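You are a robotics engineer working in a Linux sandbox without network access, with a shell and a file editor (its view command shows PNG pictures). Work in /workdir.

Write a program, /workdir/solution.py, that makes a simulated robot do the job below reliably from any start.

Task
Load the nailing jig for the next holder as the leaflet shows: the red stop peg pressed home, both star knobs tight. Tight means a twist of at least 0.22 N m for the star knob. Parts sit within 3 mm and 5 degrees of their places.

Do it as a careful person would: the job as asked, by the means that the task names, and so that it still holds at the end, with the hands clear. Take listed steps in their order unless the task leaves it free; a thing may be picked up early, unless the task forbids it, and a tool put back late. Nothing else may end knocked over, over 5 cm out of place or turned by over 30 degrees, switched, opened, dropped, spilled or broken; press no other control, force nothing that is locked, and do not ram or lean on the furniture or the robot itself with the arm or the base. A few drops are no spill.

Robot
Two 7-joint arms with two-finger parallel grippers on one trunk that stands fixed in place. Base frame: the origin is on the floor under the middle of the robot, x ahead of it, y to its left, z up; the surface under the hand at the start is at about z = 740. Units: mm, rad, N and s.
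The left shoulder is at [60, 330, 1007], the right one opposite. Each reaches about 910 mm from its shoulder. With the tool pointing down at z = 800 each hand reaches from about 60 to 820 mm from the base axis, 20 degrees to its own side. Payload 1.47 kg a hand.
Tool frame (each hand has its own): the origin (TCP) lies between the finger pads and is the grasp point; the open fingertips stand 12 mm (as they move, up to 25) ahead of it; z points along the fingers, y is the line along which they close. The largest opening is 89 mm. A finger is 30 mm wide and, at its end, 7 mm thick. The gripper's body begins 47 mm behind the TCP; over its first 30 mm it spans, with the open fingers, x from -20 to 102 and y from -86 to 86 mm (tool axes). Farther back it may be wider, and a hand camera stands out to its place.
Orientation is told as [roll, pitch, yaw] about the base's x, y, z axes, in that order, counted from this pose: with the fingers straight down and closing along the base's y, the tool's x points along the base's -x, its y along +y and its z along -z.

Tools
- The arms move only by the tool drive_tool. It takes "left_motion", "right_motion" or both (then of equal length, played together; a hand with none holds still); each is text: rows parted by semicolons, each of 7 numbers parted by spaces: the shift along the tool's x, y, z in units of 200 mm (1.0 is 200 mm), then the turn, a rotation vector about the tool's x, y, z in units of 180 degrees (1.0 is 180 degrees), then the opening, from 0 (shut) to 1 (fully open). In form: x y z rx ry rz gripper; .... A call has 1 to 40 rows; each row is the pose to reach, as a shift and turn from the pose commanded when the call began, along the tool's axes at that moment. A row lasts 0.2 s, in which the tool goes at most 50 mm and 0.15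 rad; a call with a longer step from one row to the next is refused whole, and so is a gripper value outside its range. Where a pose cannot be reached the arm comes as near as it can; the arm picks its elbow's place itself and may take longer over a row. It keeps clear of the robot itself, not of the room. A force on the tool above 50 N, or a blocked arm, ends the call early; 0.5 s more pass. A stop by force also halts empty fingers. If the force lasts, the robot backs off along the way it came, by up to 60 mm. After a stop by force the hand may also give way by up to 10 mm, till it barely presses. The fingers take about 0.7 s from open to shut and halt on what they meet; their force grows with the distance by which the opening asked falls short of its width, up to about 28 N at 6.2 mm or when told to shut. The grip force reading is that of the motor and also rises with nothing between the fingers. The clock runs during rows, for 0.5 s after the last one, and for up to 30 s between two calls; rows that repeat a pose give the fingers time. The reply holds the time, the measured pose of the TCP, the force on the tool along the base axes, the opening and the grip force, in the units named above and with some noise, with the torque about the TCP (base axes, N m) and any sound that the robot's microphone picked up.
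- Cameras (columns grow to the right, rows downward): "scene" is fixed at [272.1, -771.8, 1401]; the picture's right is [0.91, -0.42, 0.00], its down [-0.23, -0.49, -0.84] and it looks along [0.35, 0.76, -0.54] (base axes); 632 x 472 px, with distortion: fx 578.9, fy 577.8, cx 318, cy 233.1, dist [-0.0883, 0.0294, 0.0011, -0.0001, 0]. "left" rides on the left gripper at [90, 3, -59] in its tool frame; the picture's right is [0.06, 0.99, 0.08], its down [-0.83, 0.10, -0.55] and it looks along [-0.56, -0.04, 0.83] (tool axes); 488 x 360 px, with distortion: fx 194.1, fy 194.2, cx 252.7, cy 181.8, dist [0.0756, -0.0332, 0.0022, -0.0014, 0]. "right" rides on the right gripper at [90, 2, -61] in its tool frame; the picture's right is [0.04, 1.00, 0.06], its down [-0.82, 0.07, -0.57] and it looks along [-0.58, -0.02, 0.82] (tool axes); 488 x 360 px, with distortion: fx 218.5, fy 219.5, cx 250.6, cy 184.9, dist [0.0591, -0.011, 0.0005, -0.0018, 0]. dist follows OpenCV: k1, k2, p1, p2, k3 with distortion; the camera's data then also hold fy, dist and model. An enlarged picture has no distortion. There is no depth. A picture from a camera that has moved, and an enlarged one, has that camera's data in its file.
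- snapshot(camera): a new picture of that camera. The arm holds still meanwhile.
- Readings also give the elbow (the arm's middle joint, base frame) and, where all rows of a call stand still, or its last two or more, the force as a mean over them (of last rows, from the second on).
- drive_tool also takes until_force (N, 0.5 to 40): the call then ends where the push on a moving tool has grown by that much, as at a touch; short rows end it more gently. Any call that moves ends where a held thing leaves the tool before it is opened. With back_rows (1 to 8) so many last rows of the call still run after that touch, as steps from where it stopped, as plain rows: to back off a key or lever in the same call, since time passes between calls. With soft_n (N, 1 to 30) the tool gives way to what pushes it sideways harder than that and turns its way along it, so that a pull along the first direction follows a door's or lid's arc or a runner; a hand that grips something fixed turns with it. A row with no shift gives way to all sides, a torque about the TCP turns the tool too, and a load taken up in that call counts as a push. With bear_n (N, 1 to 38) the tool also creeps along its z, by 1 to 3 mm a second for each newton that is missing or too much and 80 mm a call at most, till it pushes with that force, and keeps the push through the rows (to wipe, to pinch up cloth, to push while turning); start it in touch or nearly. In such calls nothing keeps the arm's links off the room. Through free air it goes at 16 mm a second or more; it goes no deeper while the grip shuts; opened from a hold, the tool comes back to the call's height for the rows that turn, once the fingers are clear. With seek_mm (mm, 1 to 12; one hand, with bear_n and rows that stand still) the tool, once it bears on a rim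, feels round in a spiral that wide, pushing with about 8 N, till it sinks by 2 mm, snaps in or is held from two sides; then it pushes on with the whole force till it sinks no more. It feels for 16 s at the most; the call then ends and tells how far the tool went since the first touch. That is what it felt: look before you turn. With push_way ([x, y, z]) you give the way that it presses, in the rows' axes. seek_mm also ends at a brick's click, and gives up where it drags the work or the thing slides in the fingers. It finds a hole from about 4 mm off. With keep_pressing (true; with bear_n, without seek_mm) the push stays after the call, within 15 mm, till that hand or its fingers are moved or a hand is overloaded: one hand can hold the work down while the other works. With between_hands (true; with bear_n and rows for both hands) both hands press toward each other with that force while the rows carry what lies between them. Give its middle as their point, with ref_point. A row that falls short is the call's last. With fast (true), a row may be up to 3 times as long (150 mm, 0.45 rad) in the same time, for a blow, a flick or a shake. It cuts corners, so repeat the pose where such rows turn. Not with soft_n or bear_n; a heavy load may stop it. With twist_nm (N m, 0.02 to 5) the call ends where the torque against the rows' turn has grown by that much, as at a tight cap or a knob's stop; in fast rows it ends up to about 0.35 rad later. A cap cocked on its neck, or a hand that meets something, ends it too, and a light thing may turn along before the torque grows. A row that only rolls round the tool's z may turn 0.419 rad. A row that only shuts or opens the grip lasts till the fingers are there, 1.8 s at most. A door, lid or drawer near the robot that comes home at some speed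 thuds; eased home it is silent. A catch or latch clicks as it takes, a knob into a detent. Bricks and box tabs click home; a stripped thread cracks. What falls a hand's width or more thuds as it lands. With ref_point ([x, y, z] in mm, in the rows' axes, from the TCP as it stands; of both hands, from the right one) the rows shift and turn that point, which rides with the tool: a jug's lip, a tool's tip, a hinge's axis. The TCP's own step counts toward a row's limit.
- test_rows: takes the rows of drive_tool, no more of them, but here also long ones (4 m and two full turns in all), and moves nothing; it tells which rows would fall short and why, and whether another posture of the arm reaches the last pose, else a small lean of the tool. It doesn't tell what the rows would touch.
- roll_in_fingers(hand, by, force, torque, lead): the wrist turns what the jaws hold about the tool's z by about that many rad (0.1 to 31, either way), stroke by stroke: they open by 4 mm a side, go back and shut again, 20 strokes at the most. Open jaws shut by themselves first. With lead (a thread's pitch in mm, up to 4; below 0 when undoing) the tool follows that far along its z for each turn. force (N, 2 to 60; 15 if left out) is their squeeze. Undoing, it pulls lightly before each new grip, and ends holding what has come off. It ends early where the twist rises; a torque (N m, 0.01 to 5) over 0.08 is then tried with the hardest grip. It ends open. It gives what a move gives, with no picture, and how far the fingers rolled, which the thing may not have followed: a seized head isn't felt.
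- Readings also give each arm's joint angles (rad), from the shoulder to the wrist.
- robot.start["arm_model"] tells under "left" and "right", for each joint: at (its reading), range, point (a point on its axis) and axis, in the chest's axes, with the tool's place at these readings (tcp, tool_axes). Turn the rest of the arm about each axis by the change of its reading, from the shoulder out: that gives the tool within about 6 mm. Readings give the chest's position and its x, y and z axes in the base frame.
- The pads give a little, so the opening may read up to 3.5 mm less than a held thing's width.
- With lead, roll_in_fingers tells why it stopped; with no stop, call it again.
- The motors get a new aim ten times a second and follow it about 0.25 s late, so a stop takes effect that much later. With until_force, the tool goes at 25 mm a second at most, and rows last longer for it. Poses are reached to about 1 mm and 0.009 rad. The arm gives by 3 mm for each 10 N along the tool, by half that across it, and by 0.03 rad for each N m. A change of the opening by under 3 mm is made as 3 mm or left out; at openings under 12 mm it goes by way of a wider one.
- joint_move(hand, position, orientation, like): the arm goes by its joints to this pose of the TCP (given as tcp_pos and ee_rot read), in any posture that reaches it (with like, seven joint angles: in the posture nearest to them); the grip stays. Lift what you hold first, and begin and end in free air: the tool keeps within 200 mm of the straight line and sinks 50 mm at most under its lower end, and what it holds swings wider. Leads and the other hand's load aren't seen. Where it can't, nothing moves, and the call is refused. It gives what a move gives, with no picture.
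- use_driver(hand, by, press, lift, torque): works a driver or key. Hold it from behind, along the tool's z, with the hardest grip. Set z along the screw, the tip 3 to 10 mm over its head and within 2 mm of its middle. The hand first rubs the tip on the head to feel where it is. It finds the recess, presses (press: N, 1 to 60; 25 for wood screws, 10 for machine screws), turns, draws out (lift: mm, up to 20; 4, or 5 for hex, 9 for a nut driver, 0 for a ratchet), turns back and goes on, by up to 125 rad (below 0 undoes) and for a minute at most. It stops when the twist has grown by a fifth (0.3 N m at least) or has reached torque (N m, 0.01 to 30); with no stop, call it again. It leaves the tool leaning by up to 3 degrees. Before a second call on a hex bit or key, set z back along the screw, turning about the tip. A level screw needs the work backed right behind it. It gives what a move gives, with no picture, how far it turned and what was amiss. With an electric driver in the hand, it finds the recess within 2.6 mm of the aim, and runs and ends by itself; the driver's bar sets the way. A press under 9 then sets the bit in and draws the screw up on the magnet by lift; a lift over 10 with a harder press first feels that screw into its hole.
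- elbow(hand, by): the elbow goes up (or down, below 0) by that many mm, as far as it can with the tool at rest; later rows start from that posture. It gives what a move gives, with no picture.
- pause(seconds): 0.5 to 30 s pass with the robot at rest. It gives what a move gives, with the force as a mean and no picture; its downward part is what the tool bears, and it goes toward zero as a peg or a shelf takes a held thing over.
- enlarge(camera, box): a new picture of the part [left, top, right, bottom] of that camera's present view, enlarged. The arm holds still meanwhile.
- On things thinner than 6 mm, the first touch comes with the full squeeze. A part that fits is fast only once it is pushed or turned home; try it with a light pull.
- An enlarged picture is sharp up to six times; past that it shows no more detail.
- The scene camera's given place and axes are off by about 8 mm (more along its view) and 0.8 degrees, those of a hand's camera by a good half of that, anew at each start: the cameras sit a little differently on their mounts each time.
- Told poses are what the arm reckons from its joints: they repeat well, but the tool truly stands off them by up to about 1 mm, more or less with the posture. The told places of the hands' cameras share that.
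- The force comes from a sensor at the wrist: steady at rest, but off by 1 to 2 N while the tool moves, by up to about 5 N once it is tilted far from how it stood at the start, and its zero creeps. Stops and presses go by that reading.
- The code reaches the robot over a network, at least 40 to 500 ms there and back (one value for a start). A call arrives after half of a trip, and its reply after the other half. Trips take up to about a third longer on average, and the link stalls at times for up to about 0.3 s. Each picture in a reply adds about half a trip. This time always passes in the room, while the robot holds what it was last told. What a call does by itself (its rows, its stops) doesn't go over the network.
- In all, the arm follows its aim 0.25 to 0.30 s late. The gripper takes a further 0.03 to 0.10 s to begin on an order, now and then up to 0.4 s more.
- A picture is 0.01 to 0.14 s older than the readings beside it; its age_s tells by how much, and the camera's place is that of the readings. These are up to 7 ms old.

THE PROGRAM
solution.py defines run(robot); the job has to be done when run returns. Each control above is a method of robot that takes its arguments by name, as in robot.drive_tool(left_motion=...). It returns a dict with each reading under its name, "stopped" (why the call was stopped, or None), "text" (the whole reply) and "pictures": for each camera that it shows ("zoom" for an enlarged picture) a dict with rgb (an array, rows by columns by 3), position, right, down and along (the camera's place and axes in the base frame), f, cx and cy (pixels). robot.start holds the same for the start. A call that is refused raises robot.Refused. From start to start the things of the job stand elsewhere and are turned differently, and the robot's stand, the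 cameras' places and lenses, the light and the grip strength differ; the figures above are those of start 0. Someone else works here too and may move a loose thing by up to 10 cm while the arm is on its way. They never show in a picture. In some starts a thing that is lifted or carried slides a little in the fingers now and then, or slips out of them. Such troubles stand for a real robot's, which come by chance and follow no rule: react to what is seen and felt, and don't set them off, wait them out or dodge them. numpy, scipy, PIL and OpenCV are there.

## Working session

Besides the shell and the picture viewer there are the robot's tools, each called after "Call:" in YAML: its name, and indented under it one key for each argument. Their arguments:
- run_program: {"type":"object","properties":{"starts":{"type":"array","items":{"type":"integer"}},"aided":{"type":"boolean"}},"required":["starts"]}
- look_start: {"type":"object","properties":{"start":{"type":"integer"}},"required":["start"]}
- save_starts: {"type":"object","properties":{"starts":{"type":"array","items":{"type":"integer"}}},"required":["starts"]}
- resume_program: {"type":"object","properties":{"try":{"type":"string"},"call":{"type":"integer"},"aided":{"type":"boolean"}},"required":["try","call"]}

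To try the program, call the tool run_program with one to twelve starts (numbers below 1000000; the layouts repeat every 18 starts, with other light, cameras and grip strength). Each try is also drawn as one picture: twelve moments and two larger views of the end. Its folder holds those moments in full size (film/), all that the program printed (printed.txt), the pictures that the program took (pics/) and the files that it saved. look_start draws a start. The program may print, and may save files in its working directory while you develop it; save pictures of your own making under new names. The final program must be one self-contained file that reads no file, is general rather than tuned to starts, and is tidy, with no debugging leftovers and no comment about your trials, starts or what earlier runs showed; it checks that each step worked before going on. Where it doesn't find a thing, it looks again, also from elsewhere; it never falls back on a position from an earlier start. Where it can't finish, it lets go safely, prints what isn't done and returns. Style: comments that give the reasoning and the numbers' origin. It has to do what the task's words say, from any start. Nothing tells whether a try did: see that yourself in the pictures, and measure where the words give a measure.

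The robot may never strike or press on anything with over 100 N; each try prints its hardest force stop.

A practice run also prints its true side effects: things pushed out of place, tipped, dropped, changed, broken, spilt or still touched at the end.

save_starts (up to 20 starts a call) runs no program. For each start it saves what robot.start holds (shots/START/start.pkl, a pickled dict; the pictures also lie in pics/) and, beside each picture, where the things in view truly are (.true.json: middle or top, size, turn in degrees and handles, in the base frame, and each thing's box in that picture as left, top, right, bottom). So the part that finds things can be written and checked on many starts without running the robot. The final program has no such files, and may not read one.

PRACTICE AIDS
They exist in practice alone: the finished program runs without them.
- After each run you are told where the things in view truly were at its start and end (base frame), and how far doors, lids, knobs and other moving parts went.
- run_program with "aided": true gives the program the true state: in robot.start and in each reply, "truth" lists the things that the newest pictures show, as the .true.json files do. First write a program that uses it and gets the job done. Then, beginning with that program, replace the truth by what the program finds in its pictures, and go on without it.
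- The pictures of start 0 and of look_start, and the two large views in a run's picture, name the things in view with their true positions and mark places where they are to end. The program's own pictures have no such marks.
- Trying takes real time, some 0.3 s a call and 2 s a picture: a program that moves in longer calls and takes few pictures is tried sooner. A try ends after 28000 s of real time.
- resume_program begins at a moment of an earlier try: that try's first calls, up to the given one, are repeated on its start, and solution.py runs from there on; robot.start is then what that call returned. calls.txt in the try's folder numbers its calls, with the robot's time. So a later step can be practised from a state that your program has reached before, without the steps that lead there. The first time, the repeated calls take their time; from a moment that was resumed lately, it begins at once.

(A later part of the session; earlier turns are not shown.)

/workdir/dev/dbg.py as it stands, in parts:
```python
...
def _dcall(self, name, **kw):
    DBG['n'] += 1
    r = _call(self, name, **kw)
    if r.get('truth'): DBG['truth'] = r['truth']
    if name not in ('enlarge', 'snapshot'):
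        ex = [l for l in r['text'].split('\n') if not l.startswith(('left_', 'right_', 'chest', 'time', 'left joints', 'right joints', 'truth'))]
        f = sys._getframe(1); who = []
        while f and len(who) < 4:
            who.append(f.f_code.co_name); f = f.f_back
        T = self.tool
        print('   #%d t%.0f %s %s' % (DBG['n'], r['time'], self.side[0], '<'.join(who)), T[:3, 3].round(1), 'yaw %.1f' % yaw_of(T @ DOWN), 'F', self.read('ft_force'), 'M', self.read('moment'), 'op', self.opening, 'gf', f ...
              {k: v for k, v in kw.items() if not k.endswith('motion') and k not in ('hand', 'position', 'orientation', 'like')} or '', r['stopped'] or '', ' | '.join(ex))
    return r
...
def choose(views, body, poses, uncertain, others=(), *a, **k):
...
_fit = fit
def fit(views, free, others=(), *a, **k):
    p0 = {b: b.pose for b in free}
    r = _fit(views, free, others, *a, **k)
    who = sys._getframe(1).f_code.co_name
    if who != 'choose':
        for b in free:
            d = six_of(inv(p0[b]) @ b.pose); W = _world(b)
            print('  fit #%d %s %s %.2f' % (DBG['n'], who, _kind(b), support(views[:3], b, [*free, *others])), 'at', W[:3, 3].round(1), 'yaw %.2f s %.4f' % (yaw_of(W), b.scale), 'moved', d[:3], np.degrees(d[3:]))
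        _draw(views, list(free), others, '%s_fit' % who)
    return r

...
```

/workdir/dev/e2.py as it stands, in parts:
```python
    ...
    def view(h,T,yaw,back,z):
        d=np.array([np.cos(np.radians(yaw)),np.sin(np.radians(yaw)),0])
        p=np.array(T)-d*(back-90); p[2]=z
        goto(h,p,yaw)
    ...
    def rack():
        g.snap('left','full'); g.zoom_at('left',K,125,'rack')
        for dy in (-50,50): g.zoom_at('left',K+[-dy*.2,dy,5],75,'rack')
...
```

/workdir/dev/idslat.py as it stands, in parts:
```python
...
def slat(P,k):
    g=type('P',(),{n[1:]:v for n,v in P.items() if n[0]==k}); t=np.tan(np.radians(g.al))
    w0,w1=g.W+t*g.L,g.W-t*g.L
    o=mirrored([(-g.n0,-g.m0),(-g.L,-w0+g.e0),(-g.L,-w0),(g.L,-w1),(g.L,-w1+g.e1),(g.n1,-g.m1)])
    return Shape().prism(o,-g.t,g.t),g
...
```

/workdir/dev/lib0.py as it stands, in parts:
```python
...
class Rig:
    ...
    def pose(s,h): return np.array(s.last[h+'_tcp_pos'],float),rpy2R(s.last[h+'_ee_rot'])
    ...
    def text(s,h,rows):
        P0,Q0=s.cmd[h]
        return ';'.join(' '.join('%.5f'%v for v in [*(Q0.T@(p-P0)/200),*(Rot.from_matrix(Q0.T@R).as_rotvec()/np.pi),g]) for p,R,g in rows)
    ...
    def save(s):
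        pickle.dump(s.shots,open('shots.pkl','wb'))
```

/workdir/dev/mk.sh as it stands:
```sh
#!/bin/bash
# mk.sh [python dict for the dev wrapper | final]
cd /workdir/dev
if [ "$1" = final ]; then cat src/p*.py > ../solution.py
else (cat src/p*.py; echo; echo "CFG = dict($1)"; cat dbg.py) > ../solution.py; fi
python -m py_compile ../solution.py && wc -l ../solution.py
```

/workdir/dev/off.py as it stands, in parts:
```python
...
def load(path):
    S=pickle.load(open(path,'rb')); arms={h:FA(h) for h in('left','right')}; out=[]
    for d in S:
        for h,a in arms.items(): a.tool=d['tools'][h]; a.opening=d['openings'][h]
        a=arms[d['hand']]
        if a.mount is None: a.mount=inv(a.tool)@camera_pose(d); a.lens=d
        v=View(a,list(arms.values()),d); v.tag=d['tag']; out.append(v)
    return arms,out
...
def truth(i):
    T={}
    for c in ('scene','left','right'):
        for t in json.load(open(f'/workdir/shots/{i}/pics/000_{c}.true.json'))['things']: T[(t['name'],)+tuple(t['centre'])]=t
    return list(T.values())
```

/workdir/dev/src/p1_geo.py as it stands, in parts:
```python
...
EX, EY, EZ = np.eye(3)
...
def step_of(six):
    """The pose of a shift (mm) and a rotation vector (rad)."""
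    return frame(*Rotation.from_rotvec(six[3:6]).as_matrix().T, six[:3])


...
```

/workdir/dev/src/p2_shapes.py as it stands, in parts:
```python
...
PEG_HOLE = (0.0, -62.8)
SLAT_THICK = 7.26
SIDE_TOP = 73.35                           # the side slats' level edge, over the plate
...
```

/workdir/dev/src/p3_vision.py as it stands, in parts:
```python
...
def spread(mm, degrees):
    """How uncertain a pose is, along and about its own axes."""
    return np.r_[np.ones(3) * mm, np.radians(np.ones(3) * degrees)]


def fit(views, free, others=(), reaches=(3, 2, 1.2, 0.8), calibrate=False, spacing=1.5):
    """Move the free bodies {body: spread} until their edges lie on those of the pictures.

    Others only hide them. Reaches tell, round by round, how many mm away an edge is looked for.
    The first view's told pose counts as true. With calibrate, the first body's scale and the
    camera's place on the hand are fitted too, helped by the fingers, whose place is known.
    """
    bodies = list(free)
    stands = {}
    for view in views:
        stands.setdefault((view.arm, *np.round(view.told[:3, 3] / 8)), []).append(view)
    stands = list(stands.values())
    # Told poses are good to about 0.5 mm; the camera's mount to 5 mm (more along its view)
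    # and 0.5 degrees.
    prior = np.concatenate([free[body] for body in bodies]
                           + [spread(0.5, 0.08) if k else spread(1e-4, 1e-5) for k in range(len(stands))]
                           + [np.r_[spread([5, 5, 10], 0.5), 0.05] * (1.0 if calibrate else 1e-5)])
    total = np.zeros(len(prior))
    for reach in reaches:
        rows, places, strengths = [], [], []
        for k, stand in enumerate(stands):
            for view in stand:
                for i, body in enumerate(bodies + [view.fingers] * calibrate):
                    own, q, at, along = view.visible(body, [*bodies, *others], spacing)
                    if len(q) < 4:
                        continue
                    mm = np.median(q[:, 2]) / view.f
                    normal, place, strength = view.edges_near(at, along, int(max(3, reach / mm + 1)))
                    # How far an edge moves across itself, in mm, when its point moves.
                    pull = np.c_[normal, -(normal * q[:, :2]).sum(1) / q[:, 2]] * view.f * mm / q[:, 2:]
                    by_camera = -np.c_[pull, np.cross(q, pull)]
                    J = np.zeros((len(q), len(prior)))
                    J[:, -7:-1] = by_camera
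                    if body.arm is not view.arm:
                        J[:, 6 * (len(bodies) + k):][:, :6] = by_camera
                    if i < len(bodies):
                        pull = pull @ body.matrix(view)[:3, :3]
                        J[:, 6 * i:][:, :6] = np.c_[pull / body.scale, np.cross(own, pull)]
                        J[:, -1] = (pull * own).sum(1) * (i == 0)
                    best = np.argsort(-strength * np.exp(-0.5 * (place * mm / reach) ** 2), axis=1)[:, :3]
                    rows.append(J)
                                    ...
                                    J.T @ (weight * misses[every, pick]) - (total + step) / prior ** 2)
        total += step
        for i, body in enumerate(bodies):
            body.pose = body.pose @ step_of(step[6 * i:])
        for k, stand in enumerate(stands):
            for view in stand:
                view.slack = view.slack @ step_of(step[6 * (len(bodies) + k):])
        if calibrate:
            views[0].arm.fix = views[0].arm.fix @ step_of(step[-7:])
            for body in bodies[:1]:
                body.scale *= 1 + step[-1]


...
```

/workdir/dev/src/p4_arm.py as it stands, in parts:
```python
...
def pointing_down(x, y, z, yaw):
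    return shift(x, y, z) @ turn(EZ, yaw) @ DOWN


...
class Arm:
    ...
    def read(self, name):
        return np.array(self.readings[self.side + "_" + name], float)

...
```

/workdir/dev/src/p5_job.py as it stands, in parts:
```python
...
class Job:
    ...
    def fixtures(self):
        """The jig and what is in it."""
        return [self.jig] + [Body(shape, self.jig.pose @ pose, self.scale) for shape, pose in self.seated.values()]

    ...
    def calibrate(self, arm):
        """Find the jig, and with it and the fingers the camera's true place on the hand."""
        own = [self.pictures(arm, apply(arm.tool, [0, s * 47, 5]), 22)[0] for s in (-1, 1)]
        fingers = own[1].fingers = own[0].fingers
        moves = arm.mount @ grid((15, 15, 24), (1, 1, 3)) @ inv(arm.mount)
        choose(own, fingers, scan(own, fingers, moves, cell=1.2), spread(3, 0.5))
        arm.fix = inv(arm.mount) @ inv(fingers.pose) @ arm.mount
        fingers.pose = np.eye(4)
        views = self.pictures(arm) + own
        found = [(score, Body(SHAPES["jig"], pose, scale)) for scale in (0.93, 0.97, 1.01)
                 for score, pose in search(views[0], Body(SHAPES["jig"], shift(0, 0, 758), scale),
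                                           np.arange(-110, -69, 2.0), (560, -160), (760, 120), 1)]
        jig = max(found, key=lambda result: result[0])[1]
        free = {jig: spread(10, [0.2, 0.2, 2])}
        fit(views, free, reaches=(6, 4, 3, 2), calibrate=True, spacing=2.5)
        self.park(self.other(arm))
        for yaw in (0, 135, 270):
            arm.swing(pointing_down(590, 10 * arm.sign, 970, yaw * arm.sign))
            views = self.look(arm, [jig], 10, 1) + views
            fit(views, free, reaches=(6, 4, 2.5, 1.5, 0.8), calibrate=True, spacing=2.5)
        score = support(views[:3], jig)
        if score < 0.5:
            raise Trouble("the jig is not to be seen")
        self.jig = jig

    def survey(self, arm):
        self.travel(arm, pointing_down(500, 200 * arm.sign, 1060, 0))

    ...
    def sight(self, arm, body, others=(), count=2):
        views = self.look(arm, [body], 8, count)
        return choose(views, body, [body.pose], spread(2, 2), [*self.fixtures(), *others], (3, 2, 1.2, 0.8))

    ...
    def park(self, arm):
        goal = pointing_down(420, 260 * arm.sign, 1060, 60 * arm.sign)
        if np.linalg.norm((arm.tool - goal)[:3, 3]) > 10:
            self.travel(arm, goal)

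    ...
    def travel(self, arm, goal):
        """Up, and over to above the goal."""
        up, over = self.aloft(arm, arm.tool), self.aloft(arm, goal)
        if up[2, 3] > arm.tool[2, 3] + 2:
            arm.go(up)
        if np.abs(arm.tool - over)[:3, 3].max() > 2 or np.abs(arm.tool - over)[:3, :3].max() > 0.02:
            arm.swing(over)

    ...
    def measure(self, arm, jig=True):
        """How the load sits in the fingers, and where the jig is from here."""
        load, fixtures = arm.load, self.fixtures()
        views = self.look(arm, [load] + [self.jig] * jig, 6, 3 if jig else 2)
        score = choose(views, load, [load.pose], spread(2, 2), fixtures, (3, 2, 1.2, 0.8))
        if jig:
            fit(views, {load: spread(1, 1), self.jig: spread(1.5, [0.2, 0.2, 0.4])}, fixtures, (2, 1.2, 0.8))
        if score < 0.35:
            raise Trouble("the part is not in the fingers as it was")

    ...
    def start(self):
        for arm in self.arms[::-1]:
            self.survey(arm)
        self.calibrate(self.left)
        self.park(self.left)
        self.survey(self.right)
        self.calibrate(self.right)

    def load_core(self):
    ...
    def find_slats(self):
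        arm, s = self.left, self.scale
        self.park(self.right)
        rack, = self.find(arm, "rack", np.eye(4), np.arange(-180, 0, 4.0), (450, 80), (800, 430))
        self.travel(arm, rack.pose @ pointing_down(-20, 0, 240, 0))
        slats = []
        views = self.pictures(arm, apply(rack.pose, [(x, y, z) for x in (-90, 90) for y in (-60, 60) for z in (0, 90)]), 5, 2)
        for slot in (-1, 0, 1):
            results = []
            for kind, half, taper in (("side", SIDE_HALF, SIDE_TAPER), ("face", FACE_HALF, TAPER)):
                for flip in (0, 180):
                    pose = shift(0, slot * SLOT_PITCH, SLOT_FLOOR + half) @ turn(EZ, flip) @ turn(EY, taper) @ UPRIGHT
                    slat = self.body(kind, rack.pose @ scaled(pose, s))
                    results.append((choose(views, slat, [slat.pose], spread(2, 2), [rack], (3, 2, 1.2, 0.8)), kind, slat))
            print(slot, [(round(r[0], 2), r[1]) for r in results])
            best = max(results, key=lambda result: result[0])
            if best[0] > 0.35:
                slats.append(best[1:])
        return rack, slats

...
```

```bash
cd /workdir/runs/009_start0; cut -c1-230 printed.txt; ls . ov
```

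```text
== step 0 call 2 cpu 0
   #3 t4 r swing<travel<survey<start [ 499.9 -200.2 1060.1] yaw -0.2 F [-0.1  0.1  0.3] M [-0.02 -0.01  0.  ] op 88.8 gf 0.0   
   #4 t6 l swing<travel<survey<start [ 500.2  200.2 1059.8] yaw 0.0 F [ 0.1 -0.4  0. ] M [ 0.08  0.01 -0.01] op 88.8 gf 0.1   
  see #6 calibrate fingers 0.78 at [ 504.9  199.6 1061.3] yaw -179.8 moved [-4.69 -0.57 -1.54] [-0.15 -0.03 -0.25] ov/006_calibrate_fingers_0.jpg
  fit #7 calibrate jig 0.59 at [651.8  -5.  757.6] yaw -91.13 s 1.0032 moved [ 0.98 -0.13 -0.38] [ 0.01 -0.01  0.87]
   #8 t10 r swing<travel<park<calibrate [ 420.2 -259.8 1059.8] yaw -60.0 F [ 0.  -0.3  0.2] M [0.05 0.   0.  ] op 88.8 gf 0.0   
   #9 t12 l swing<calibrate<start<run [590.1   9.6 969.2] yaw -0.1 F [ 0.  -0.7  0. ] M [ 0.1  -0.01  0.  ] op 88.8 gf 0.1   
  fit #10 calibrate jig 0.70 at [652.3  -4.9 757.4] yaw -91.29 s 1.0023 moved [-0.08  0.43 -0.18] [-0.1   0.   -0.16]
   #11 t17 l swing<calibrate<start<run [590.    9.8 969.8] yaw 135.2 F [ 0.1 -0.4  0.2] M [0.08 0.01 0.  ] op 88.8 gf 0.1   
  fit #12 calibrate jig 0.75 at [652.3  -4.2 758.3] yaw -91.24 s 0.9999 moved [-0.75 -0.    0.83] [ 0.   -0.01  0.06]
   #13 t22 l swing<calibrate<start<run [590.3   9.9 970.1] yaw -90.0 F [ 0.2 -0.6  0.1] M [0.09 0.01 0.01] op 88.8 gf 0.0   
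  fit #14 calibrate jig 0.83 at [651.6  -4.3 758.4] yaw -91.36 s 0.9990 moved [ 0.17 -0.72  0.14] [-0.06 -0.02 -0.12]
   #15 t28 l swing<travel<park<start [ 420.4  260.1 1060.4] yaw 59.9 F [-0.1 -0.7  0.2] M [ 0.09 -0.02  0.01] op 88.8 gf 0.1   
   #16 t31 r swing<travel<survey<start [ 500.4 -200.5 1059.4] yaw 0.1 F [-0.1 -0.2 -0.2] M [0.02 0.   0.01] op 88.8 gf 0.0   
  see #18 calibrate fingers 0.78 at [ 499.  -202.5 1055.2] yaw -179.9 moved [ 1.41 -1.98  4.2 ] [-0.05 -0.1   0.  ] ov/018_calibrate_fingers_5.jpg
  fit #19 calibrate jig 0.68 at [651.7  -5.6 757.2] yaw -91.61 s 1.0022 moved [-0.37 -0.3  -0.79] [ 0.   -0.03  0.39]
   #20 t36 r swing<calibrate<start<run [589.8 -10.5 971. ] yaw -0.1 F [-0.1  0.   0.3] M [-0.01 -0.01  0.  ] op 88.8 gf 0.0   
  fit #21 calibrate jig 0.77 at [652.5  -5.5 756.2] yaw -91.59 s 1.0043 moved [-0.12  0.77 -0.98] [-0.03 -0.05  0.02]
   #22 t41 r swing<calibrate<start<run [590.  -10.2 970.2] yaw -135.0 F [0.4 0.  0.5] M [0.   0.05 0.  ] op 88.8 gf 0.1   
  fit #23 calibrate jig 0.81 at [652.1  -4.5 756.2] yaw -91.55 s 1.0052 moved [-1.03 -0.46 -0.06] [-0.03  0.07  0.04]
   #24 t46 r swing<calibrate<start<run [589.8 -10.  969.8] yaw 90.1 F [-0.1 -0.1  0. ] M [0.01 0.   0.  ] op 88.8 gf 0.1   
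  fit #25 calibrate jig 0.85 at [653.   -4.7 755.5] yaw -91.60 s 1.0069 moved [ 0.22  0.96 -0.62] [ 0.02  0.02 -0.05]
== step 1 call 25 cpu 4
   #26 t53 r swing<travel<survey<find [ 499.5 -200.4 1060.8] yaw -0.0 F [0.1 0.1 0.2] M [-0.01  0.03  0.  ] op 88.8 gf 0.1   
  see #28 sight core 0.74 at [ 559.7 -251.3  737. ] yaw -83.2 moved [-0.32  0.74 -0.16] [-0.37 -0.13 -0.08] ov/028_sight_core_10.jpg
   #29 t57 r drive<open_to<pick<load_core [ 499.6 -200.2 1060.7] yaw -0.1 F [ 0.  -0.1  0.1] M [0.   0.01 0.  ] op 45.1 gf 0.0   
   #30 t59 r swing<travel<pick<load_core [ 559.7 -251.8  895.4] yaw -83.2 F [-0.2  0.2  0.2] M [-0.05 -0.02  0.  ] op 45.1 gf 0.0   
  see #32 sight core 0.60 at [ 558.9 -250.9  738. ] yaw -83.2 moved [-0.48 -0.74  0.98] [-0.2   0.14 -0.03] ov/032_sight_core_11.jpg
   #33 t64 r drive<go<pick<load_core [ 560.1 -251.1  842. ] yaw -83.0 F [0.  0.1 0.1] M [-0.01  0.01  0.  ] op 45.1 gf 0.1 {'until_force': 5}  
  see #35 sight core 0.72 at [ 558.6 -251.1  738.2] yaw -83.2 moved [ 0.16 -0.31  0.25] [-0.24  0.08  0.02] ov/035_sight_core_12.jpg
   #36 t66 r drive<go<settle<pick [ 560.2 -251.2  842.1] yaw -83.3 F [-0.1  0.1  0. ] M [-0.03  0.    0.  ] op 45.1 gf 0.2   
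   #37 t67 r drive<go<settle<pick [ 559.7 -250.6  841.1] yaw -83.3 F [0.  0.  0.1] M [0.   0.01 0.  ] op 45.1 gf 0.0   
   #38 t68 r drive<go<settle<pick [ 559.  -251.8  841.9] yaw -83.3 F [ 0.2 -0.2 -0.1] M [0.02 0.03 0.  ] op 45.1 gf 0.0   
   #39 t70 r drive<go<settle<pick [ 559.  -251.7  841.9] yaw -83.3 F [-0.1 -0.2  0.2] M [ 0.02 -0.01  0.  ] op 45.1 gf 0.1   
   #40 t74 r drive<feel<pick<load_core [ 560.  -251.1  806.4] yaw -83.3 F [ 0.2 -0.1  0. ] M [0.   0.03 0.  ] op 45.1 gf 0.1 {'until_force': 5}  
   #41 t75 r drive<open_to<grasp<pick [ 560.1 -250.9  806.4] yaw -83.3 F [0.5 0.  0.2] M [-0.08 -0.03  0.01] op 21.9 gf 28.4   
   #42 t78 r drive<go<travel<lower [ 560.5 -250.4  941.2] yaw -83.3 F [-0.1 -0.3 -2.1] M [ 0.03 -0.01  0.  ] op 21.9 gf 28.1   
   #43 t80 r swing<travel<lower<load_core [653.9  -4.  940.3] yaw -91.8 F [ 0.1  0.1 -2.1] M [-0.03  0.01  0.  ] op 21.9 gf 27.5   
  see #46 measure core 0.73 at [654.5  -4.8 872.5] yaw -91.7 moved [0.41 1.18 0.44] [ 0.85  0.13 -0.04] ov/046_measure_core_13.jpg
  fit #46 measure core 0.72 at [654.5  -4.8 872.5] yaw -91.72 s 1.0069 moved [-0.   -0.03 -0.  ] [-0.1   0.01 -0.  ]
  fit #46 measure jig 0.84 at [651.6  -5.3 755.6] yaw -91.58 s 1.0069 moved [ 0.62 -1.39  0.  ] [ 0.01 -0.04  0.02]
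   #47 t86 r drive<go<lower<load_core [651.3  -4.9 865.1] yaw -91.8 F [ 0.   0.  -2.1] M [-0.02  0.    0.01] op 21.9 gf 28.2 {'until_force': 10}  
  see #50 measure core 0.73 at [651.3  -6.  797.5] yaw -91.6 moved [-0.02  0.28  0.2 ] [ 0.46 -0.07  0.1 ] ov/050_measure_core_15.jpg
  fit #50 measure core 0.72 at [651.3  -6.  797.5] yaw -91.62 s 1.0069 moved [-0.    0.02  0.  ] [0.02 0.   0.01]
  fit #50 measure jig 0.88 at [651.5  -5.3 755.7] yaw -91.62 s 1.0069 moved [-0.02 -0.05  0.19] [-0.08  0.07 -0.05]
   #51 t90 r drive<go<settle<lower [652.3  -4.8 865.8] yaw -91.5 F [-0.3  0.1 -2.4] M [-0.04 -0.03  0.  ] op 21.9 gf 27.5   
   #52 t97 r drive<feel<lower<load_core [652.9  -4.5 824.5] yaw -91.4 F [-2.8 -3.7  5.4] M [ 0.17 -0.14  0.09] op 21.9 gf 27.9 {'until_force': 10}  
left 1.20373329353572
   #53 t99 r drive<open_to<release<load_core [652.8  -4.5 824.5] yaw -91.4 F [-0.3  0.3  0.3] M [-0.04 -0.04  0.  ] op 37.5 gf 0.1   
   #54 t101 r drive<go<release<load_core [652.6  -3.5 860.5] yaw -91.9 F [-0.3 -0.1 -0.1] M [ 0.01 -0.04  0.  ] op 37.5 gf 0.0   
  see #57 check core 0.57 at [652.   -4.8 756.6] yaw -91.4 moved [-0.18 -0.54 -0.39] [ 0.05 -0.19 -0.19] ov/057_check_core_17.jpg
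  fit #57 check core 0.57 at [652.   -4.8 756.5] yaw -91.41 s 1.0069 moved [ 0.01 -0.   -0.01] [-0.   -0.01 -0.  ]
  fit #57 check jig 0.83 at [651.7  -5.5 756.2] yaw -91.61 s 1.0069 moved [0.19 0.11 0.46] [ 0.03 -0.01  0.01]
core support 0.57 off [-0.66  0.37  0.34] [0.34 0.03 0.19]
== step 2 call 57 cpu 5
   #58 t105 r drive<go<travel<park [652.6  -3.9 897.4] yaw -92.0 F [ 0.   0.5 -0.1] M [-0.09 -0.01  0.  ] op 37.5 gf 0.1   
   #59 t107 r swing<travel<park<find_slats [ 419.3 -259.8 1059.8] yaw -60.0 F [0.  0.3 0.2] M [-0.05  0.    0.01] op 37.5 gf 0.0   
   #60 t110 l swing<travel<survey<find [ 500.5  200.1 1060.1] yaw -0.2 F [ 0.2 -0.3  0.3] M [0.04 0.02 0.  ] op 88.8 gf 0.1   
  see #62 sight rack 0.69 at [617.4 279.4 736.3] yaw -77.9 moved [-0.9   0.6  -0.69] [ 0.15  0.02 -0.04] ov/062_sight_rack_19.jpg
   #63 t118 l swing<travel<find_slats<load_side [612.7 299.2 976. ] yaw -77.9 F [-0.1 -0.4  0.5] M [ 0.05 -0.03  0.  ] op 88.8 gf 0.1   
  see #65 find_slats side 0.71 at [571.7 267.8 773.6] yaw -77.8 moved [1.75 1.22 1.22] [0.57 0.11 0.05] ov/065_find_slats_side_20.jpg
-1 [(np.float32(0.71), 'side'), (np.float32(0.12), 'side'), (np.float32(0.24), 'face'), (np.float32(0.23), 'face')]
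  see #65 find_slats side 0.42 at [616.7 278.9 772.5] yaw -78.6 moved [0.33 0.01 0.74] [ 0.09 -0.64 -0.57] ov/065_find_slats_side_21.jpg
  see #65 find_slats side 0.39 at [616.6 279.4 772.5] yaw 101.5 moved [ 0.14  0.04 -0.71] [ 0.03 -0.58  0.04] ov/065_find_slats_side_22.jpg
  see #65 find_slats face 0.52 at [616.7 280.2 787.1] yaw -78.0 moved [-0.89  0.54  0.47] [-0.37 -0.04  0.1 ] ov/065_find_slats_face_23.jpg
  see #65 find_slats face 0.37 at [617.  279.1 786.8] yaw 102.2 moved [-0.34  0.22 -0.33] [0.29 0.13 0.07] ov/065_find_slats_face_24.jpg
0 [(np.float32(0.42), 'side'), (np.float32(0.39), 'side'), (np.float32(0.52), 'face'), (np.float32(0.37), 'face')]
  see #65 find_slats face 0.62 at [661.1 287.  786.9] yaw -78.1 moved [1.73 0.5  1.35] [ 0.02 -0.16  0.81] ov/065_find_slats_face_25.jpg
1 [(np.float32(0.16), 'side'), (np.float32(0.19), 'side'), (np.float32(0.62), 'face'), (np.float32(0.12), 'face')]
   #66 t121 l drive<open_to<pick<load_side [612.6 299.1 976.2] yaw -78.0 F [ 0.1 -0.4  0.7] M [0.05 0.   0.  ] op 18.4 gf 0.1   
   #67 t126 l swing<travel<pick<load_side [571.2 266.5 898.2] yaw 102.2 F [-0.1 -0.1  0.2] M [ 0.01 -0.02 -0.01] op 18.4 gf 0.1   
  see #69 sight side 0.62 at [572.3 268.  774.3] yaw -77.7 moved [-0.13  0.78 -0.57] [-0.79  0.16 -0.45] ov/069_sight_side_26.jpg
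   #70 t130 l drive<go<pick<load_side [572.7 267.5 849.6] yaw 102.3 F [ 0.1 -0.5  0.4] M [0.06 0.01 0.  ] op 18.4 gf 0.1 {'until_force': 5}  
  see #72 sight side 0.88 at [572.2 267.8 776.6] yaw -77.9 moved [0.02 2.3  0.12] [ 0.17 -0.18  0.49] ov/072_sight_side_27.jpg
   #73 t132 l drive<go<settle<pick [572.6 267.1 851.8] yaw 102.3 F [ 0.2 -0.5  0.3] M [0.06 0.03 0.  ] op 18.4 gf 0.0   
   #74 t136 l drive<feel<pick<load_side [572.2 267.2 816.9] yaw 101.8 F [ 0.2 -0.3  0.4] M [ 0.04  0.03 -0.01] op 18.4 gf 0.0 {'until_force': 5}  
   #75 t138 l drive<open_to<grasp<pick [572.1 267.2 816.9] yaw 101.8 F [ 0.4 -0.3  0.5] M [0.03 0.03 0.02] op 7.6 gf 27.5   
   #76 t140 l drive<go<travel<lower [572.7 266.3 951.4] yaw 101.8 F [ 0.1 -0.2 -0.3] M [ 0.02  0.   -0.01] op 7.6 gf 28.0   
   #77 t143 l swing<travel<lower<load_side [681.7   2.3 950.1] yaw 83.5 F [-0.7  0.   0.4] M [ 0.01 -0.1   0.  ] op 7.6 gf 27.7   
  see #80 measure side 0.57 at [681.2  -1.7 910.8] yaw -96.6 moved [-0.29  0.72  0.14] [ 0.33 -0.42  0.84] ov/080_measure_side_28.jpg
  fit #80 measure side 0.57 at [681.2  -1.8 910.9] yaw -96.61 s 1.0069 moved [ 0.05  0.09 -0.  ] [ 0.01 -0.    0.07]
  fit #80 measure jig 0.86 at [652.1  -5.  756.8] yaw -91.41 s 1.0069 moved [-0.46  0.48  0.63] [-0.09 -0.09  0.2 ]
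   #81 t149 l drive<go<lower<load_side [690.4  -2.2 879.6] yaw 84.1 F [ 0.1 -0.3  0.5] M [0.04 0.01 0.01] op 7.6 gf 28.2 {'until_force': 5}  
  see #84 measure side 0.55 at [689.9  -5.6 840.6] yaw -96.1 moved [0.14 0.3  0.07] [-0.37 -0.09  0.17] ov/084_measure_side_30.jpg
  fit #84 measure side 0.55 at [689.8  -5.6 840.6] yaw -96.07 s 1.0069 moved [0.03 0.04 0.02] [-0.02  0.    0.03]
  fit #84 measure jig 0.86 at [652.2  -4.6 756.8] yaw -91.40 s 1.0069 moved [-0.48  0.02 -0.04] [-0.01 -0.1   0.02]
   #85 t152 l drive<go<settle<lower [691.7  -1.5 879.4] yaw 84.1 F [-0.2 -0.2  0. ] M [ 0.06  0.03 -0.02] op 7.6 gf 27.6   
   #86 t153 l drive<go<settle<lower [690.8  -1.8 880.3] yaw 84.0 F [-0.7 -0.4  0.4] M [ 0.07 -0.11  0.  ] op 7.6 gf 27.9   
   #87 t154 l drive<go<settle<lower [690.7  -2.  878.5] yaw 84.0 F [ 0.2 -0.5  0.1] M [ 0.06  0.02 -0.01] op 7.6 gf 27.4   
   #88 t161 l drive<feel<lower<load_side [691.6  -2.8 844.8] yaw 84.0 F [-0.4 -1.2  1.6] M [-0.11  0.09 -0.05] op 7.6 gf 28.0 {'until_force': 5} stopped in row 27 (left hand): the force on the tool changed by as much as was asked;
left 3.4506175548125384
   #89 t162 l drive<open_to<release<load_side [691.   -1.3 844.6] yaw 83.9 F [-0.2  0.2  0.6] M [-0.03 -0.03  0.  ] op 16.5 gf 0.1   
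   #90 t165 l drive<go<release<load_side [691.1  -1.7 884.2] yaw 83.9 F [-0.1 -0.4  0.7] M [ 0.06 -0.03  0.01] op 16.5 gf 0.0   
  see #93 check side 0.78 at [690.7  -6.3 805.5] yaw -96.2 moved [-0.15 -0.38  0.21] [ 0.07 -0.01  0.81] ov/093_check_side_32.jpg
  fit #93 check side 0.77 at [690.7  -6.3 805.5] yaw -96.20 s 1.0069 moved [0.01 0.01 0.  ] [-0.01 -0.01  0.03]
  fit #93 check jig 0.80 at [652.2  -4.5 757. ] yaw -91.42 s 1.0069 moved [-0.04 -0.01  0.16] [ 0.02  0.   -0.02]
far side slat support 0.78 off [ 1.17  2.85 -0.3 ] [-0.23 -0.08  1.06]
== end call 93 cpu 7
.:
calls.txt
ck0_2.pkl
ck1_25.pkl
ck2_57.pkl
ck3_93.pkl
film
film.png
ov
pics
printed.txt
solution.py

ov:
006_calibrate_fingers_0.jpg
007_calibrate_fit.jpg
010_calibrate_fit.jpg
012_calibrate_fit.jpg
014_calibrate_fit.jpg
018_calibrate_fingers_5.jpg
019_calibrate_fit.jpg
021_calibrate_fit.jpg
023_calibrate_fit.jpg
025_calibrate_fit.jpg
028_sight_core_10.jpg
032_sight_core_11.jpg
035_sight_core_12.jpg
046_measure_core_13.jpg
046_measure_fit.jpg
050_measure_core_15.jpg
050_measure_fit.jpg
057_check_core_17.jpg
057_check_fit.jpg
062_sight_rack_19.jpg
065_find_slats_face_23.jpg
065_find_slats_face_24.jpg
065_find_slats_face_25.jpg
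065_find_slats_side_20.jpg
065_find_slats_side_21.jpg
065_find_slats_side_22.jpg
069_sight_side_26.jpg
072_sight_side_27.jpg
080_measure_fit.jpg
080_measure_side_28.jpg
084_measure_fit.jpg
084_measure_side_30.jpg
093_check_fit.jpg
093_check_side_32.jpg
```

View /workdir/runs/009_start0/film.png

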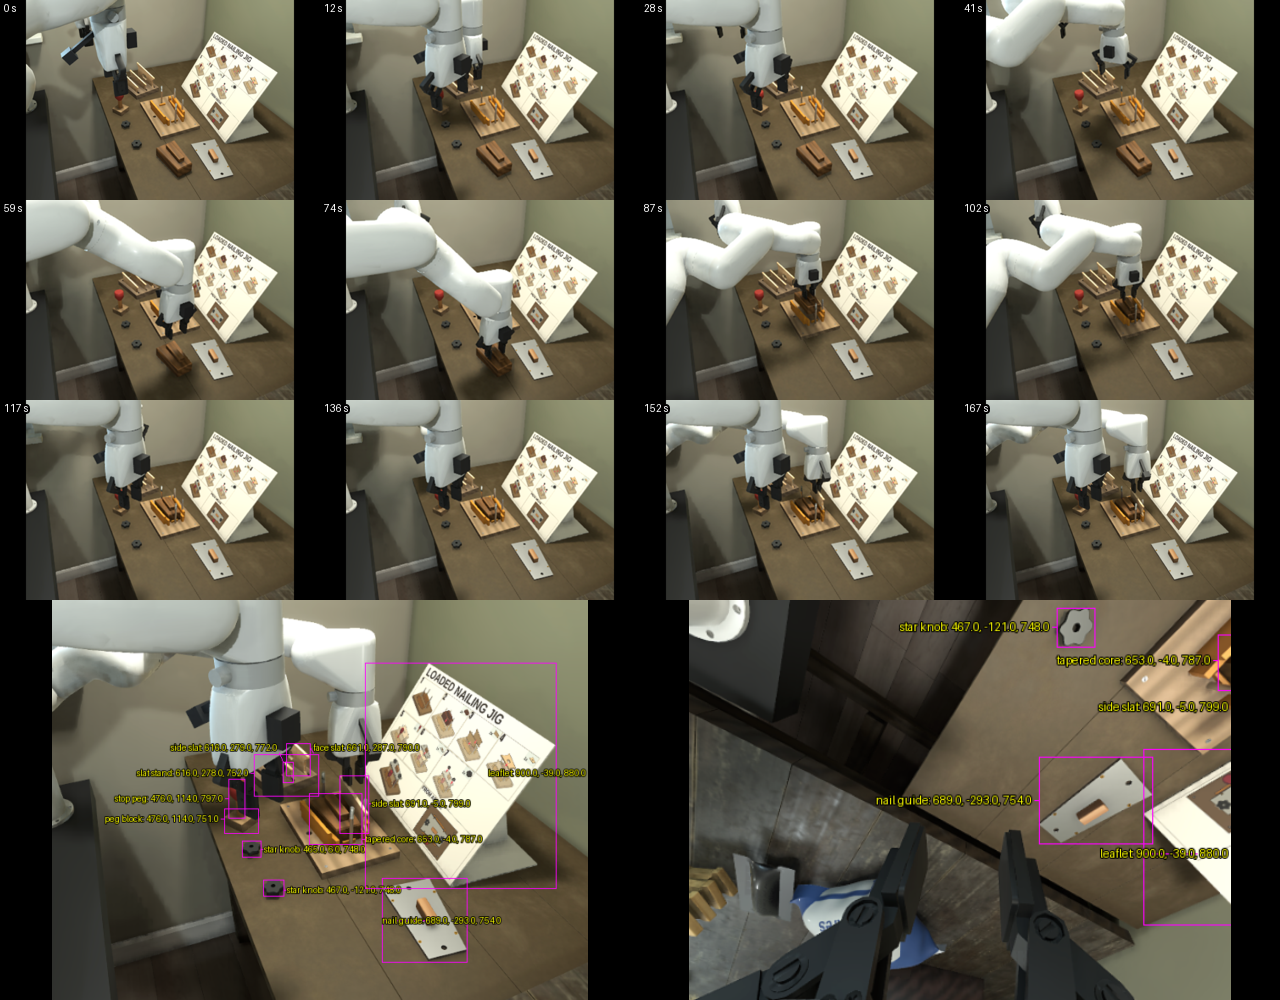

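```bash
cd /workdir/dev; cat > st.py <<'E'
# st.py run pattern... : stack overlays into a.png
import sys,glob,numpy as np
from PIL import Image
run=glob.glob('/workdir/runs/'+sys.argv[1]+'*')[0]
fs=[f for p in sys.argv[2:] for f in sorted(glob.glob(run+'/ov/'+p+'*'))]
ims=[Image.open(f) for f in fs]; W=1464; x=y=0; pos=[]
for i in ims:
    if x+i.width>W and x: x=0;y+=360
    pos.append((x,y)); x+=i.width
o=Image.new('RGB',(max(p[0]+i.width for p,i in zip(pos,ims)),y+360))
from PIL import ImageDraw
for p,i,f in zip(pos,ims,fs): o.paste(i,p); ImageDraw.Draw(o).text((p[0]+3,p[1]+3),f.split('/')[-1],fill=(255,255,0))
o.save('/workdir/dev/a.png'); print([f.split('/')[-1] for f in fs])
E
python st.py 009 072 084_measure_fit 093_check_fit 050_measure_fit
```

```text
['072_sight_side_27.jpg', '084_measure_fit.jpg', '093_check_fit.jpg', '050_measure_fit.jpg']
```

View /workdir/dev/a.png

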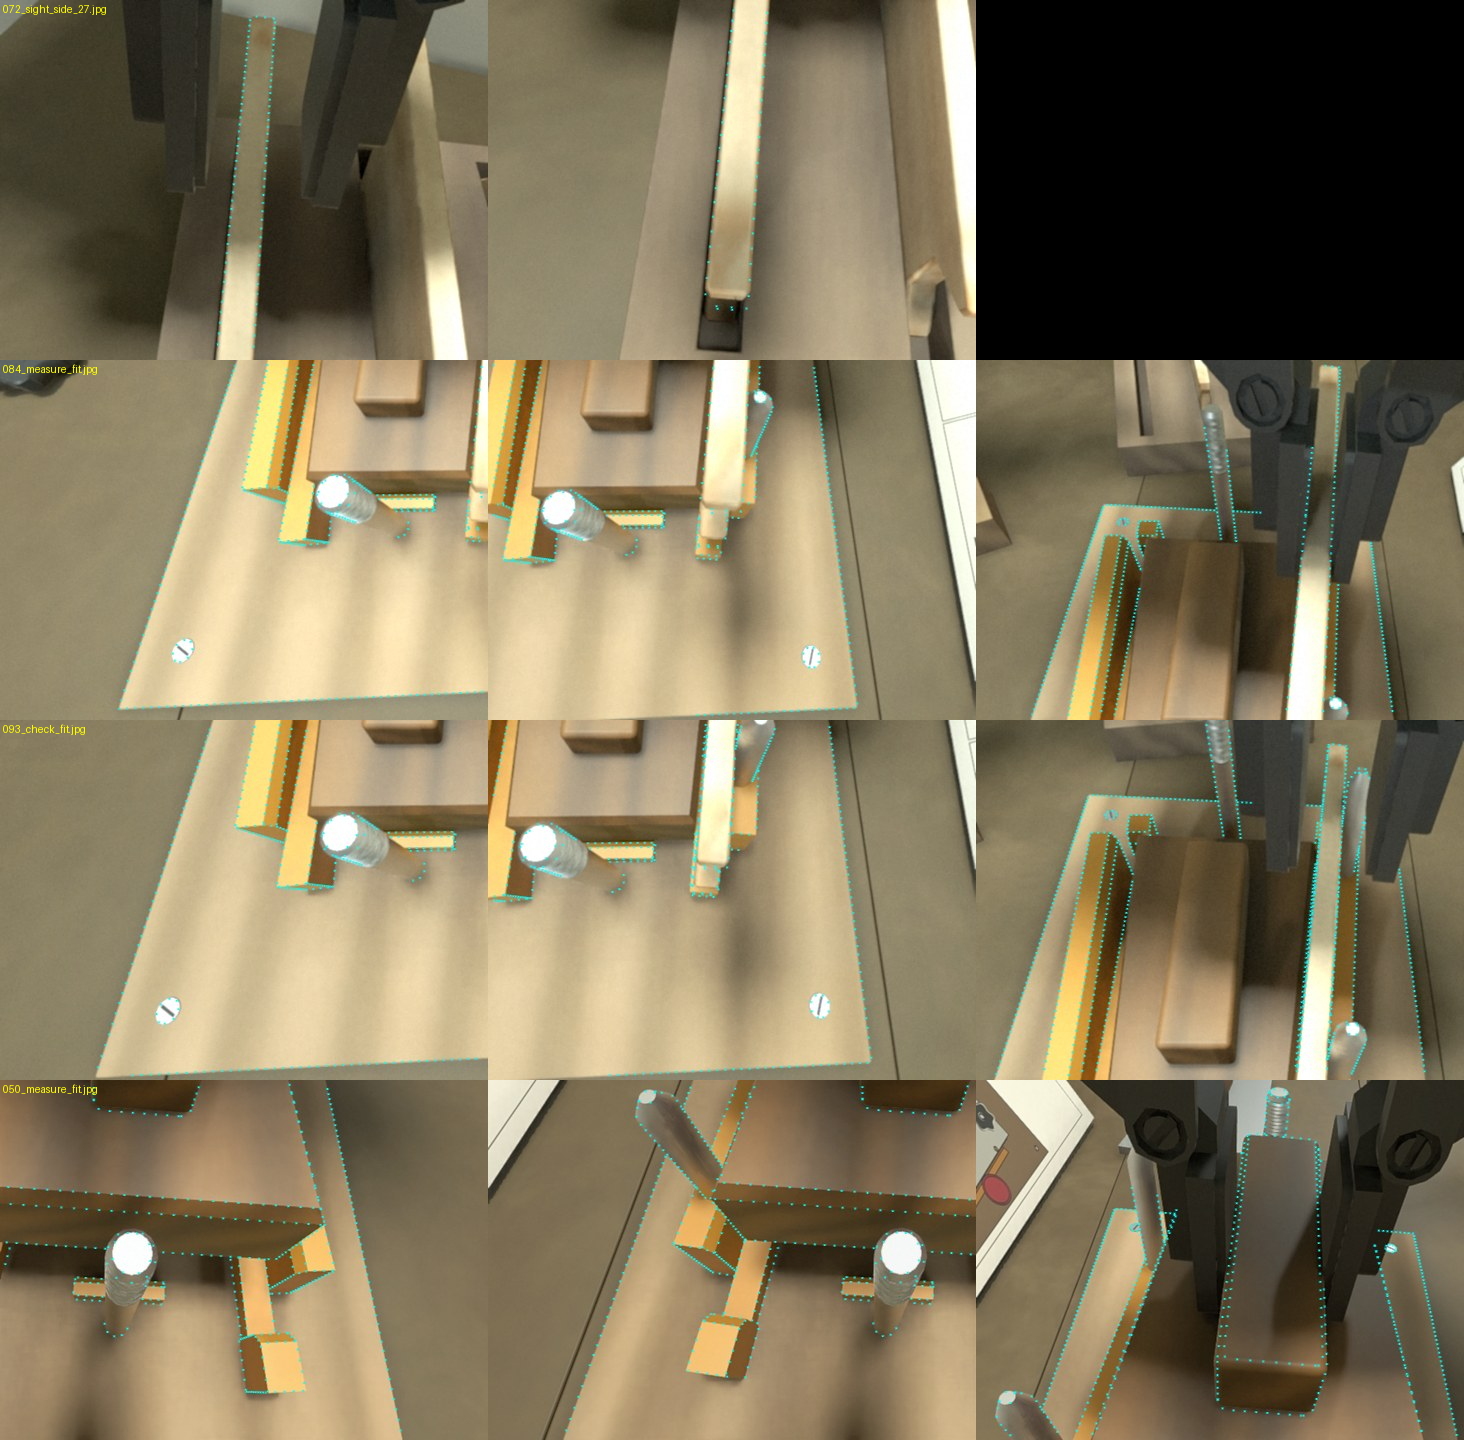

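```bash
cd /workdir/dev; python - <<'E'
from off import *
for i in range(18):
    T=truth(i); d={t['name']:t for t in T}
    g=d['nail guide']['size'][0]/173.5
    print(i,'%.3f'%g,*[(n[:6],[int(v) for v in d[n]['size']]) for n in('side slat','face slat','nail guide','tapered core','stop peg','star knob') if n in d], [int(d[n]['centre'][2]-d['nail guide']['foot_top_z'][0]) for n in ('side slat','face slat','stop peg') if n in d])
E
```

```text
0 1.003 ('side s', [157, 8, 66]) ('face s', [159, 97, 8]) ('nail g', [174, 97, 28]) ('tapere', [121, 77, 59]) ('stop p', [39, 39, 97]) ('star k', [36, 36, 17]) [32, 50, 57]
1 0.957 ('side s', [150, 7, 63]) ('face s', [152, 92, 7]) ('nail g', [166, 93, 27]) ('tapere', [116, 73, 56]) ('stop p', [38, 38, 93]) ('star k', [34, 34, 16]) [31, 48, 55]
2 0.980 ('side s', [154, 7, 65]) ('face s', [156, 95, 7]) ('nail g', [170, 95, 28]) ('tapere', [119, 75, 57]) ('stop p', [39, 39, 95]) ('star k', [35, 35, 17]) [32, 49, 57]
3 0.951 ('side s', [149, 7, 63]) ('face s', [152, 92, 7]) ('nail g', [165, 93, 27]) ('tapere', [115, 73, 56]) ('stop p', [37, 37, 92]) ('star k', [34, 34, 16]) [30, 48, 55]
4 0.986 ('side s', [155, 7, 66]) ('face s', [157, 96, 7]) ('nail g', [171, 96, 28]) ('tapere', [119, 76, 58]) ('stop p', [39, 39, 96]) ('star k', [35, 35, 17]) [32, 49, 57]
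5 0.957 ('side s', [150, 7, 64]) ('face s', [152, 93, 7]) ('nail g', [166, 93, 27]) ('tapere', [116, 73, 56]) ('stop p', [38, 38, 93]) ('star k', [34, 34, 16]) [30, 47, 55]
6 0.939 ('side s', [147, 7, 62]) ('face s', [150, 91, 7]) ('nail g', [163, 91, 27]) ('tapere', [114, 72, 55]) ('stop p', [37, 37, 91]) ('star k', [34, 34, 16]) [30, 47, 54]
7 0.922 ('side s', [145, 7, 61]) ('face s', [147, 90, 7]) ('nail g', [160, 90, 26]) ('tapere', [112, 71, 54]) ('stop p', [36, 36, 90]) ('star k', [33, 33, 16]) [30, 46, 53]
8 0.934 ('side s', [147, 7, 62]) ('face s', [149, 91, 7]) ('nail g', [162, 91, 26]) ('tapere', [113, 72, 55]) ('stop p', [37, 37, 91]) ('star k', [33, 33, 16]) [30, 47, 54]
9 1.014 ('side s', [159, 8, 68]) ('face s', [162, 98, 8]) ('nail g', [176, 99, 29]) ('tapere', [123, 78, 60]) ('stop p', [40, 40, 99]) ('star k', [36, 36, 17]) [32, 51, 59]
10 0.945 ('side s', [148, 7, 63]) ('face s', [151, 91, 7]) ('nail g', [164, 92, 27]) ('tapere', [114, 72, 55]) ('stop p', [37, 37, 92]) ('star k', [34, 34, 16]) [30, 47, 55]
11 0.928 ('side s', [145, 7, 62]) ('face s', [148, 90, 7]) ('nail g', [161, 90, 26]) ('tapere', [112, 71, 54]) ('stop p', [36, 36, 90]) ('star k', [33, 33, 16]) [30, 46, 53]
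12 0.951 ('side s', [149, 7, 63]) ('face s', [151, 92, 7]) ('nail g', [165, 92, 27]) ('tapere', [115, 73, 56]) ('stop p', [37, 37, 92]) ('star k', [34, 34, 16]) [30, 47, 54]
13 1.020 ('side s', [159, 8, 68]) ('face s', [162, 99, 8]) ('nail g', [177, 99, 29]) ('tapere', [123, 78, 60]) ('stop p', [40, 40, 99]) ('star k', [36, 36, 17]) [33, 51, 59]
14 0.951 ('side s', [149, 7, 63]) ('face s', [152, 92, 7]) ('nail g', [165, 92, 27]) ('tapere', [115, 73, 56]) ('stop p', [37, 37, 92]) ('star k', [34, 34, 16]) [30, 47, 55]
15 0.922 ('side s', [145, 7, 61]) ('face s', [147, 89, 7]) ('nail g', [160, 90, 26]) ('tapere', [112, 71, 54]) ('stop p', [36, 36, 90]) ('star k', [33, 33, 16]) [29, 46, 53]
16 0.934 ('side s', [146, 7, 62]) ('face s', [149, 91, 7]) ('nail g', [162, 91, 26]) ('tapere', [113, 72, 55]) ('stop p', [37, 37, 91]) ('star k', [33, 33, 16]) [30, 47, 54]
17 0.991 ('side s', [155, 8, 66]) ('face s', [158, 96, 8]) ('nail g', [172, 96, 28]) ('tapere', [120, 76, 58]) ('stop p', [39, 39, 96]) ('star k', [35, 35, 17]) [32, 50, 58]
```

```bash
cd /workdir/dev; python - <<'E'
import re
def sub(f,a,b,n=1):
    s=open(f).read(); assert s.count(a)>=1,(f,a); open(f,'w').write(s.replace(a,b) if n==0 else s.replace(a,b,n))
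f='src/p2_shapes.py'
sub(f,'SLAT_THICK = 7.26','SLAT_THICK = 7.55')
f='src/p3_vision.py'
sub(f,'''    The first view's told pose counts as true. With calibrate, the first body's scale and the
    camera's place on the hand are fitted too, helped by the fingers, whose place is known.
    """
    bodies = list(free)
''','''    The first view's told pose counts as true. With calibrate, the first body's scale and the
    cameras' places on the hands are fitted too, helped by the fingers, whose place is known.
    """
    bodies, arms = list(free), list(dict.fromkeys(view.arm for view in views))
''')
sub(f,'''                           + [np.r_[spread([5, 5, 10], 0.5), 0.05] * (1.0 if calibrate else 1e-5)])
''','''                           + [part * (1.0 if calibrate else 1e-5)
                              for part in [spread([5, 5, 10], 0.5)] * len(arms) + [np.array([0.05])]])
    mounts = 6 * (len(bodies) + len(stands))
''')
sub(f,'J[:, -7:-1] = by_camera','J[:, mounts + 6 * arms.index(view.arm):][:, :6] = by_camera')
sub(f,'''            views[0].arm.fix = views[0].arm.fix @ step_of(step[-7:])
            for body in bodies[:1]:
                body.scale *= 1 + step[-1]
''','''            bodies[0].scale *= 1 + step[-1]
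            for k, arm in enumerate(arms):
                arm.fix = arm.fix @ step_of(step[mounts + 6 * k:])
''')
sub(f,'''def fit(views''','''def gliding(body, normal, mm, degrees):
    """The spread of a body that may slide on a plane and turn on it: on the table, between pads."""
    across = np.abs(normal @ body.pose[:3, :3]) > 0.7
    return spread(np.where(across, 0.7, mm), np.where(across, degrees, 0.6))


def fit(views''')
f='src/p5_job.py'
sub(f,'''        self.jig = jig

''','''        self.jig = jig
        return views

''')
sub(f,'''        self.calibrate(self.left)
        self.park(self.left)
        self.survey(self.right)
        self.calibrate(self.right)
''','''        views = self.calibrate(self.left)
        self.park(self.left)
        self.survey(self.right)
        views = self.calibrate(self.right) + views
        fit(views, {self.jig: spread(3, [0.1, 0.1, 1])}, reaches=(4, 2.5, 1.5, 1, 0.8), calibrate=True, spacing=2.5)
''')
sub(f,'''        return choose(views, body, [body.pose], spread(2, 2), [*self.fixtures(), *others], (3, 2, 1.2, 0.8))''',
'''        return choose(views, body, [body.pose], gliding(body, EZ, 3, 3), [*self.fixtures(), *others], (3, 2, 1.2, 0.8))''')
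sub(f,'''        score = choose(views, load, [load.pose], spread(2, 2), fixtures, (3, 2, 1.2, 0.8))
        if jig:
            fit(views, {load: spread(1, 1), self.jig''','''        score = choose(views, load, [load.pose], gliding(load, EY, 2, 2), fixtures, (3, 2, 1.2, 0.8))
        if jig:
            fit(views, {load: spread(0.5, 0.5), self.jig''')
sub(f,'''        self.travel(arm, rack.pose @ pointing_down(-20, 0, 240, 0))
''','')
sub(f,'''                    results.append((choose(views, slat, [slat.pose], spread(2, 2), [rack], (3, 2, 1.2, 0.8)), kind, slat))
            print(slot, [(round(r[0], 2), r[1]) for r in results])''','''                    results.append((choose(views, slat, [slat.pose], spread([2, 0.7, 0.7], [2, 0.5, 0.3]), [rack] + [b for _, b in slats], (2, 1.2, 0.8)), kind, slat))
            print(slot, [(round(float(r[0]), 2), r[1]) for r in results])''')
E
sed -i "s/r\['stopped'\] or '', ' | '.join(ex))/' | '.join(ex).replace('the force on the tool changed by as much as was asked; the commanded pose now lies on the row\\\\'s line, as far along as the tool got', 'TOUCH'))/" dbg.py; grep -n TOUCH dbg.py; ./mk.sh ""
```

```text
20:              {k: v for k, v in kw.items() if not k.endswith('motion') and k not in ('hand', 'position', 'orientation', 'like')} or '', ' | '.join(ex).replace('the force on the tool changed by as much as was asked; the commanded pose now lies on the row\'s line, as far along as the tool got', 'TOUCH'))
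1251 ../solution.py
```

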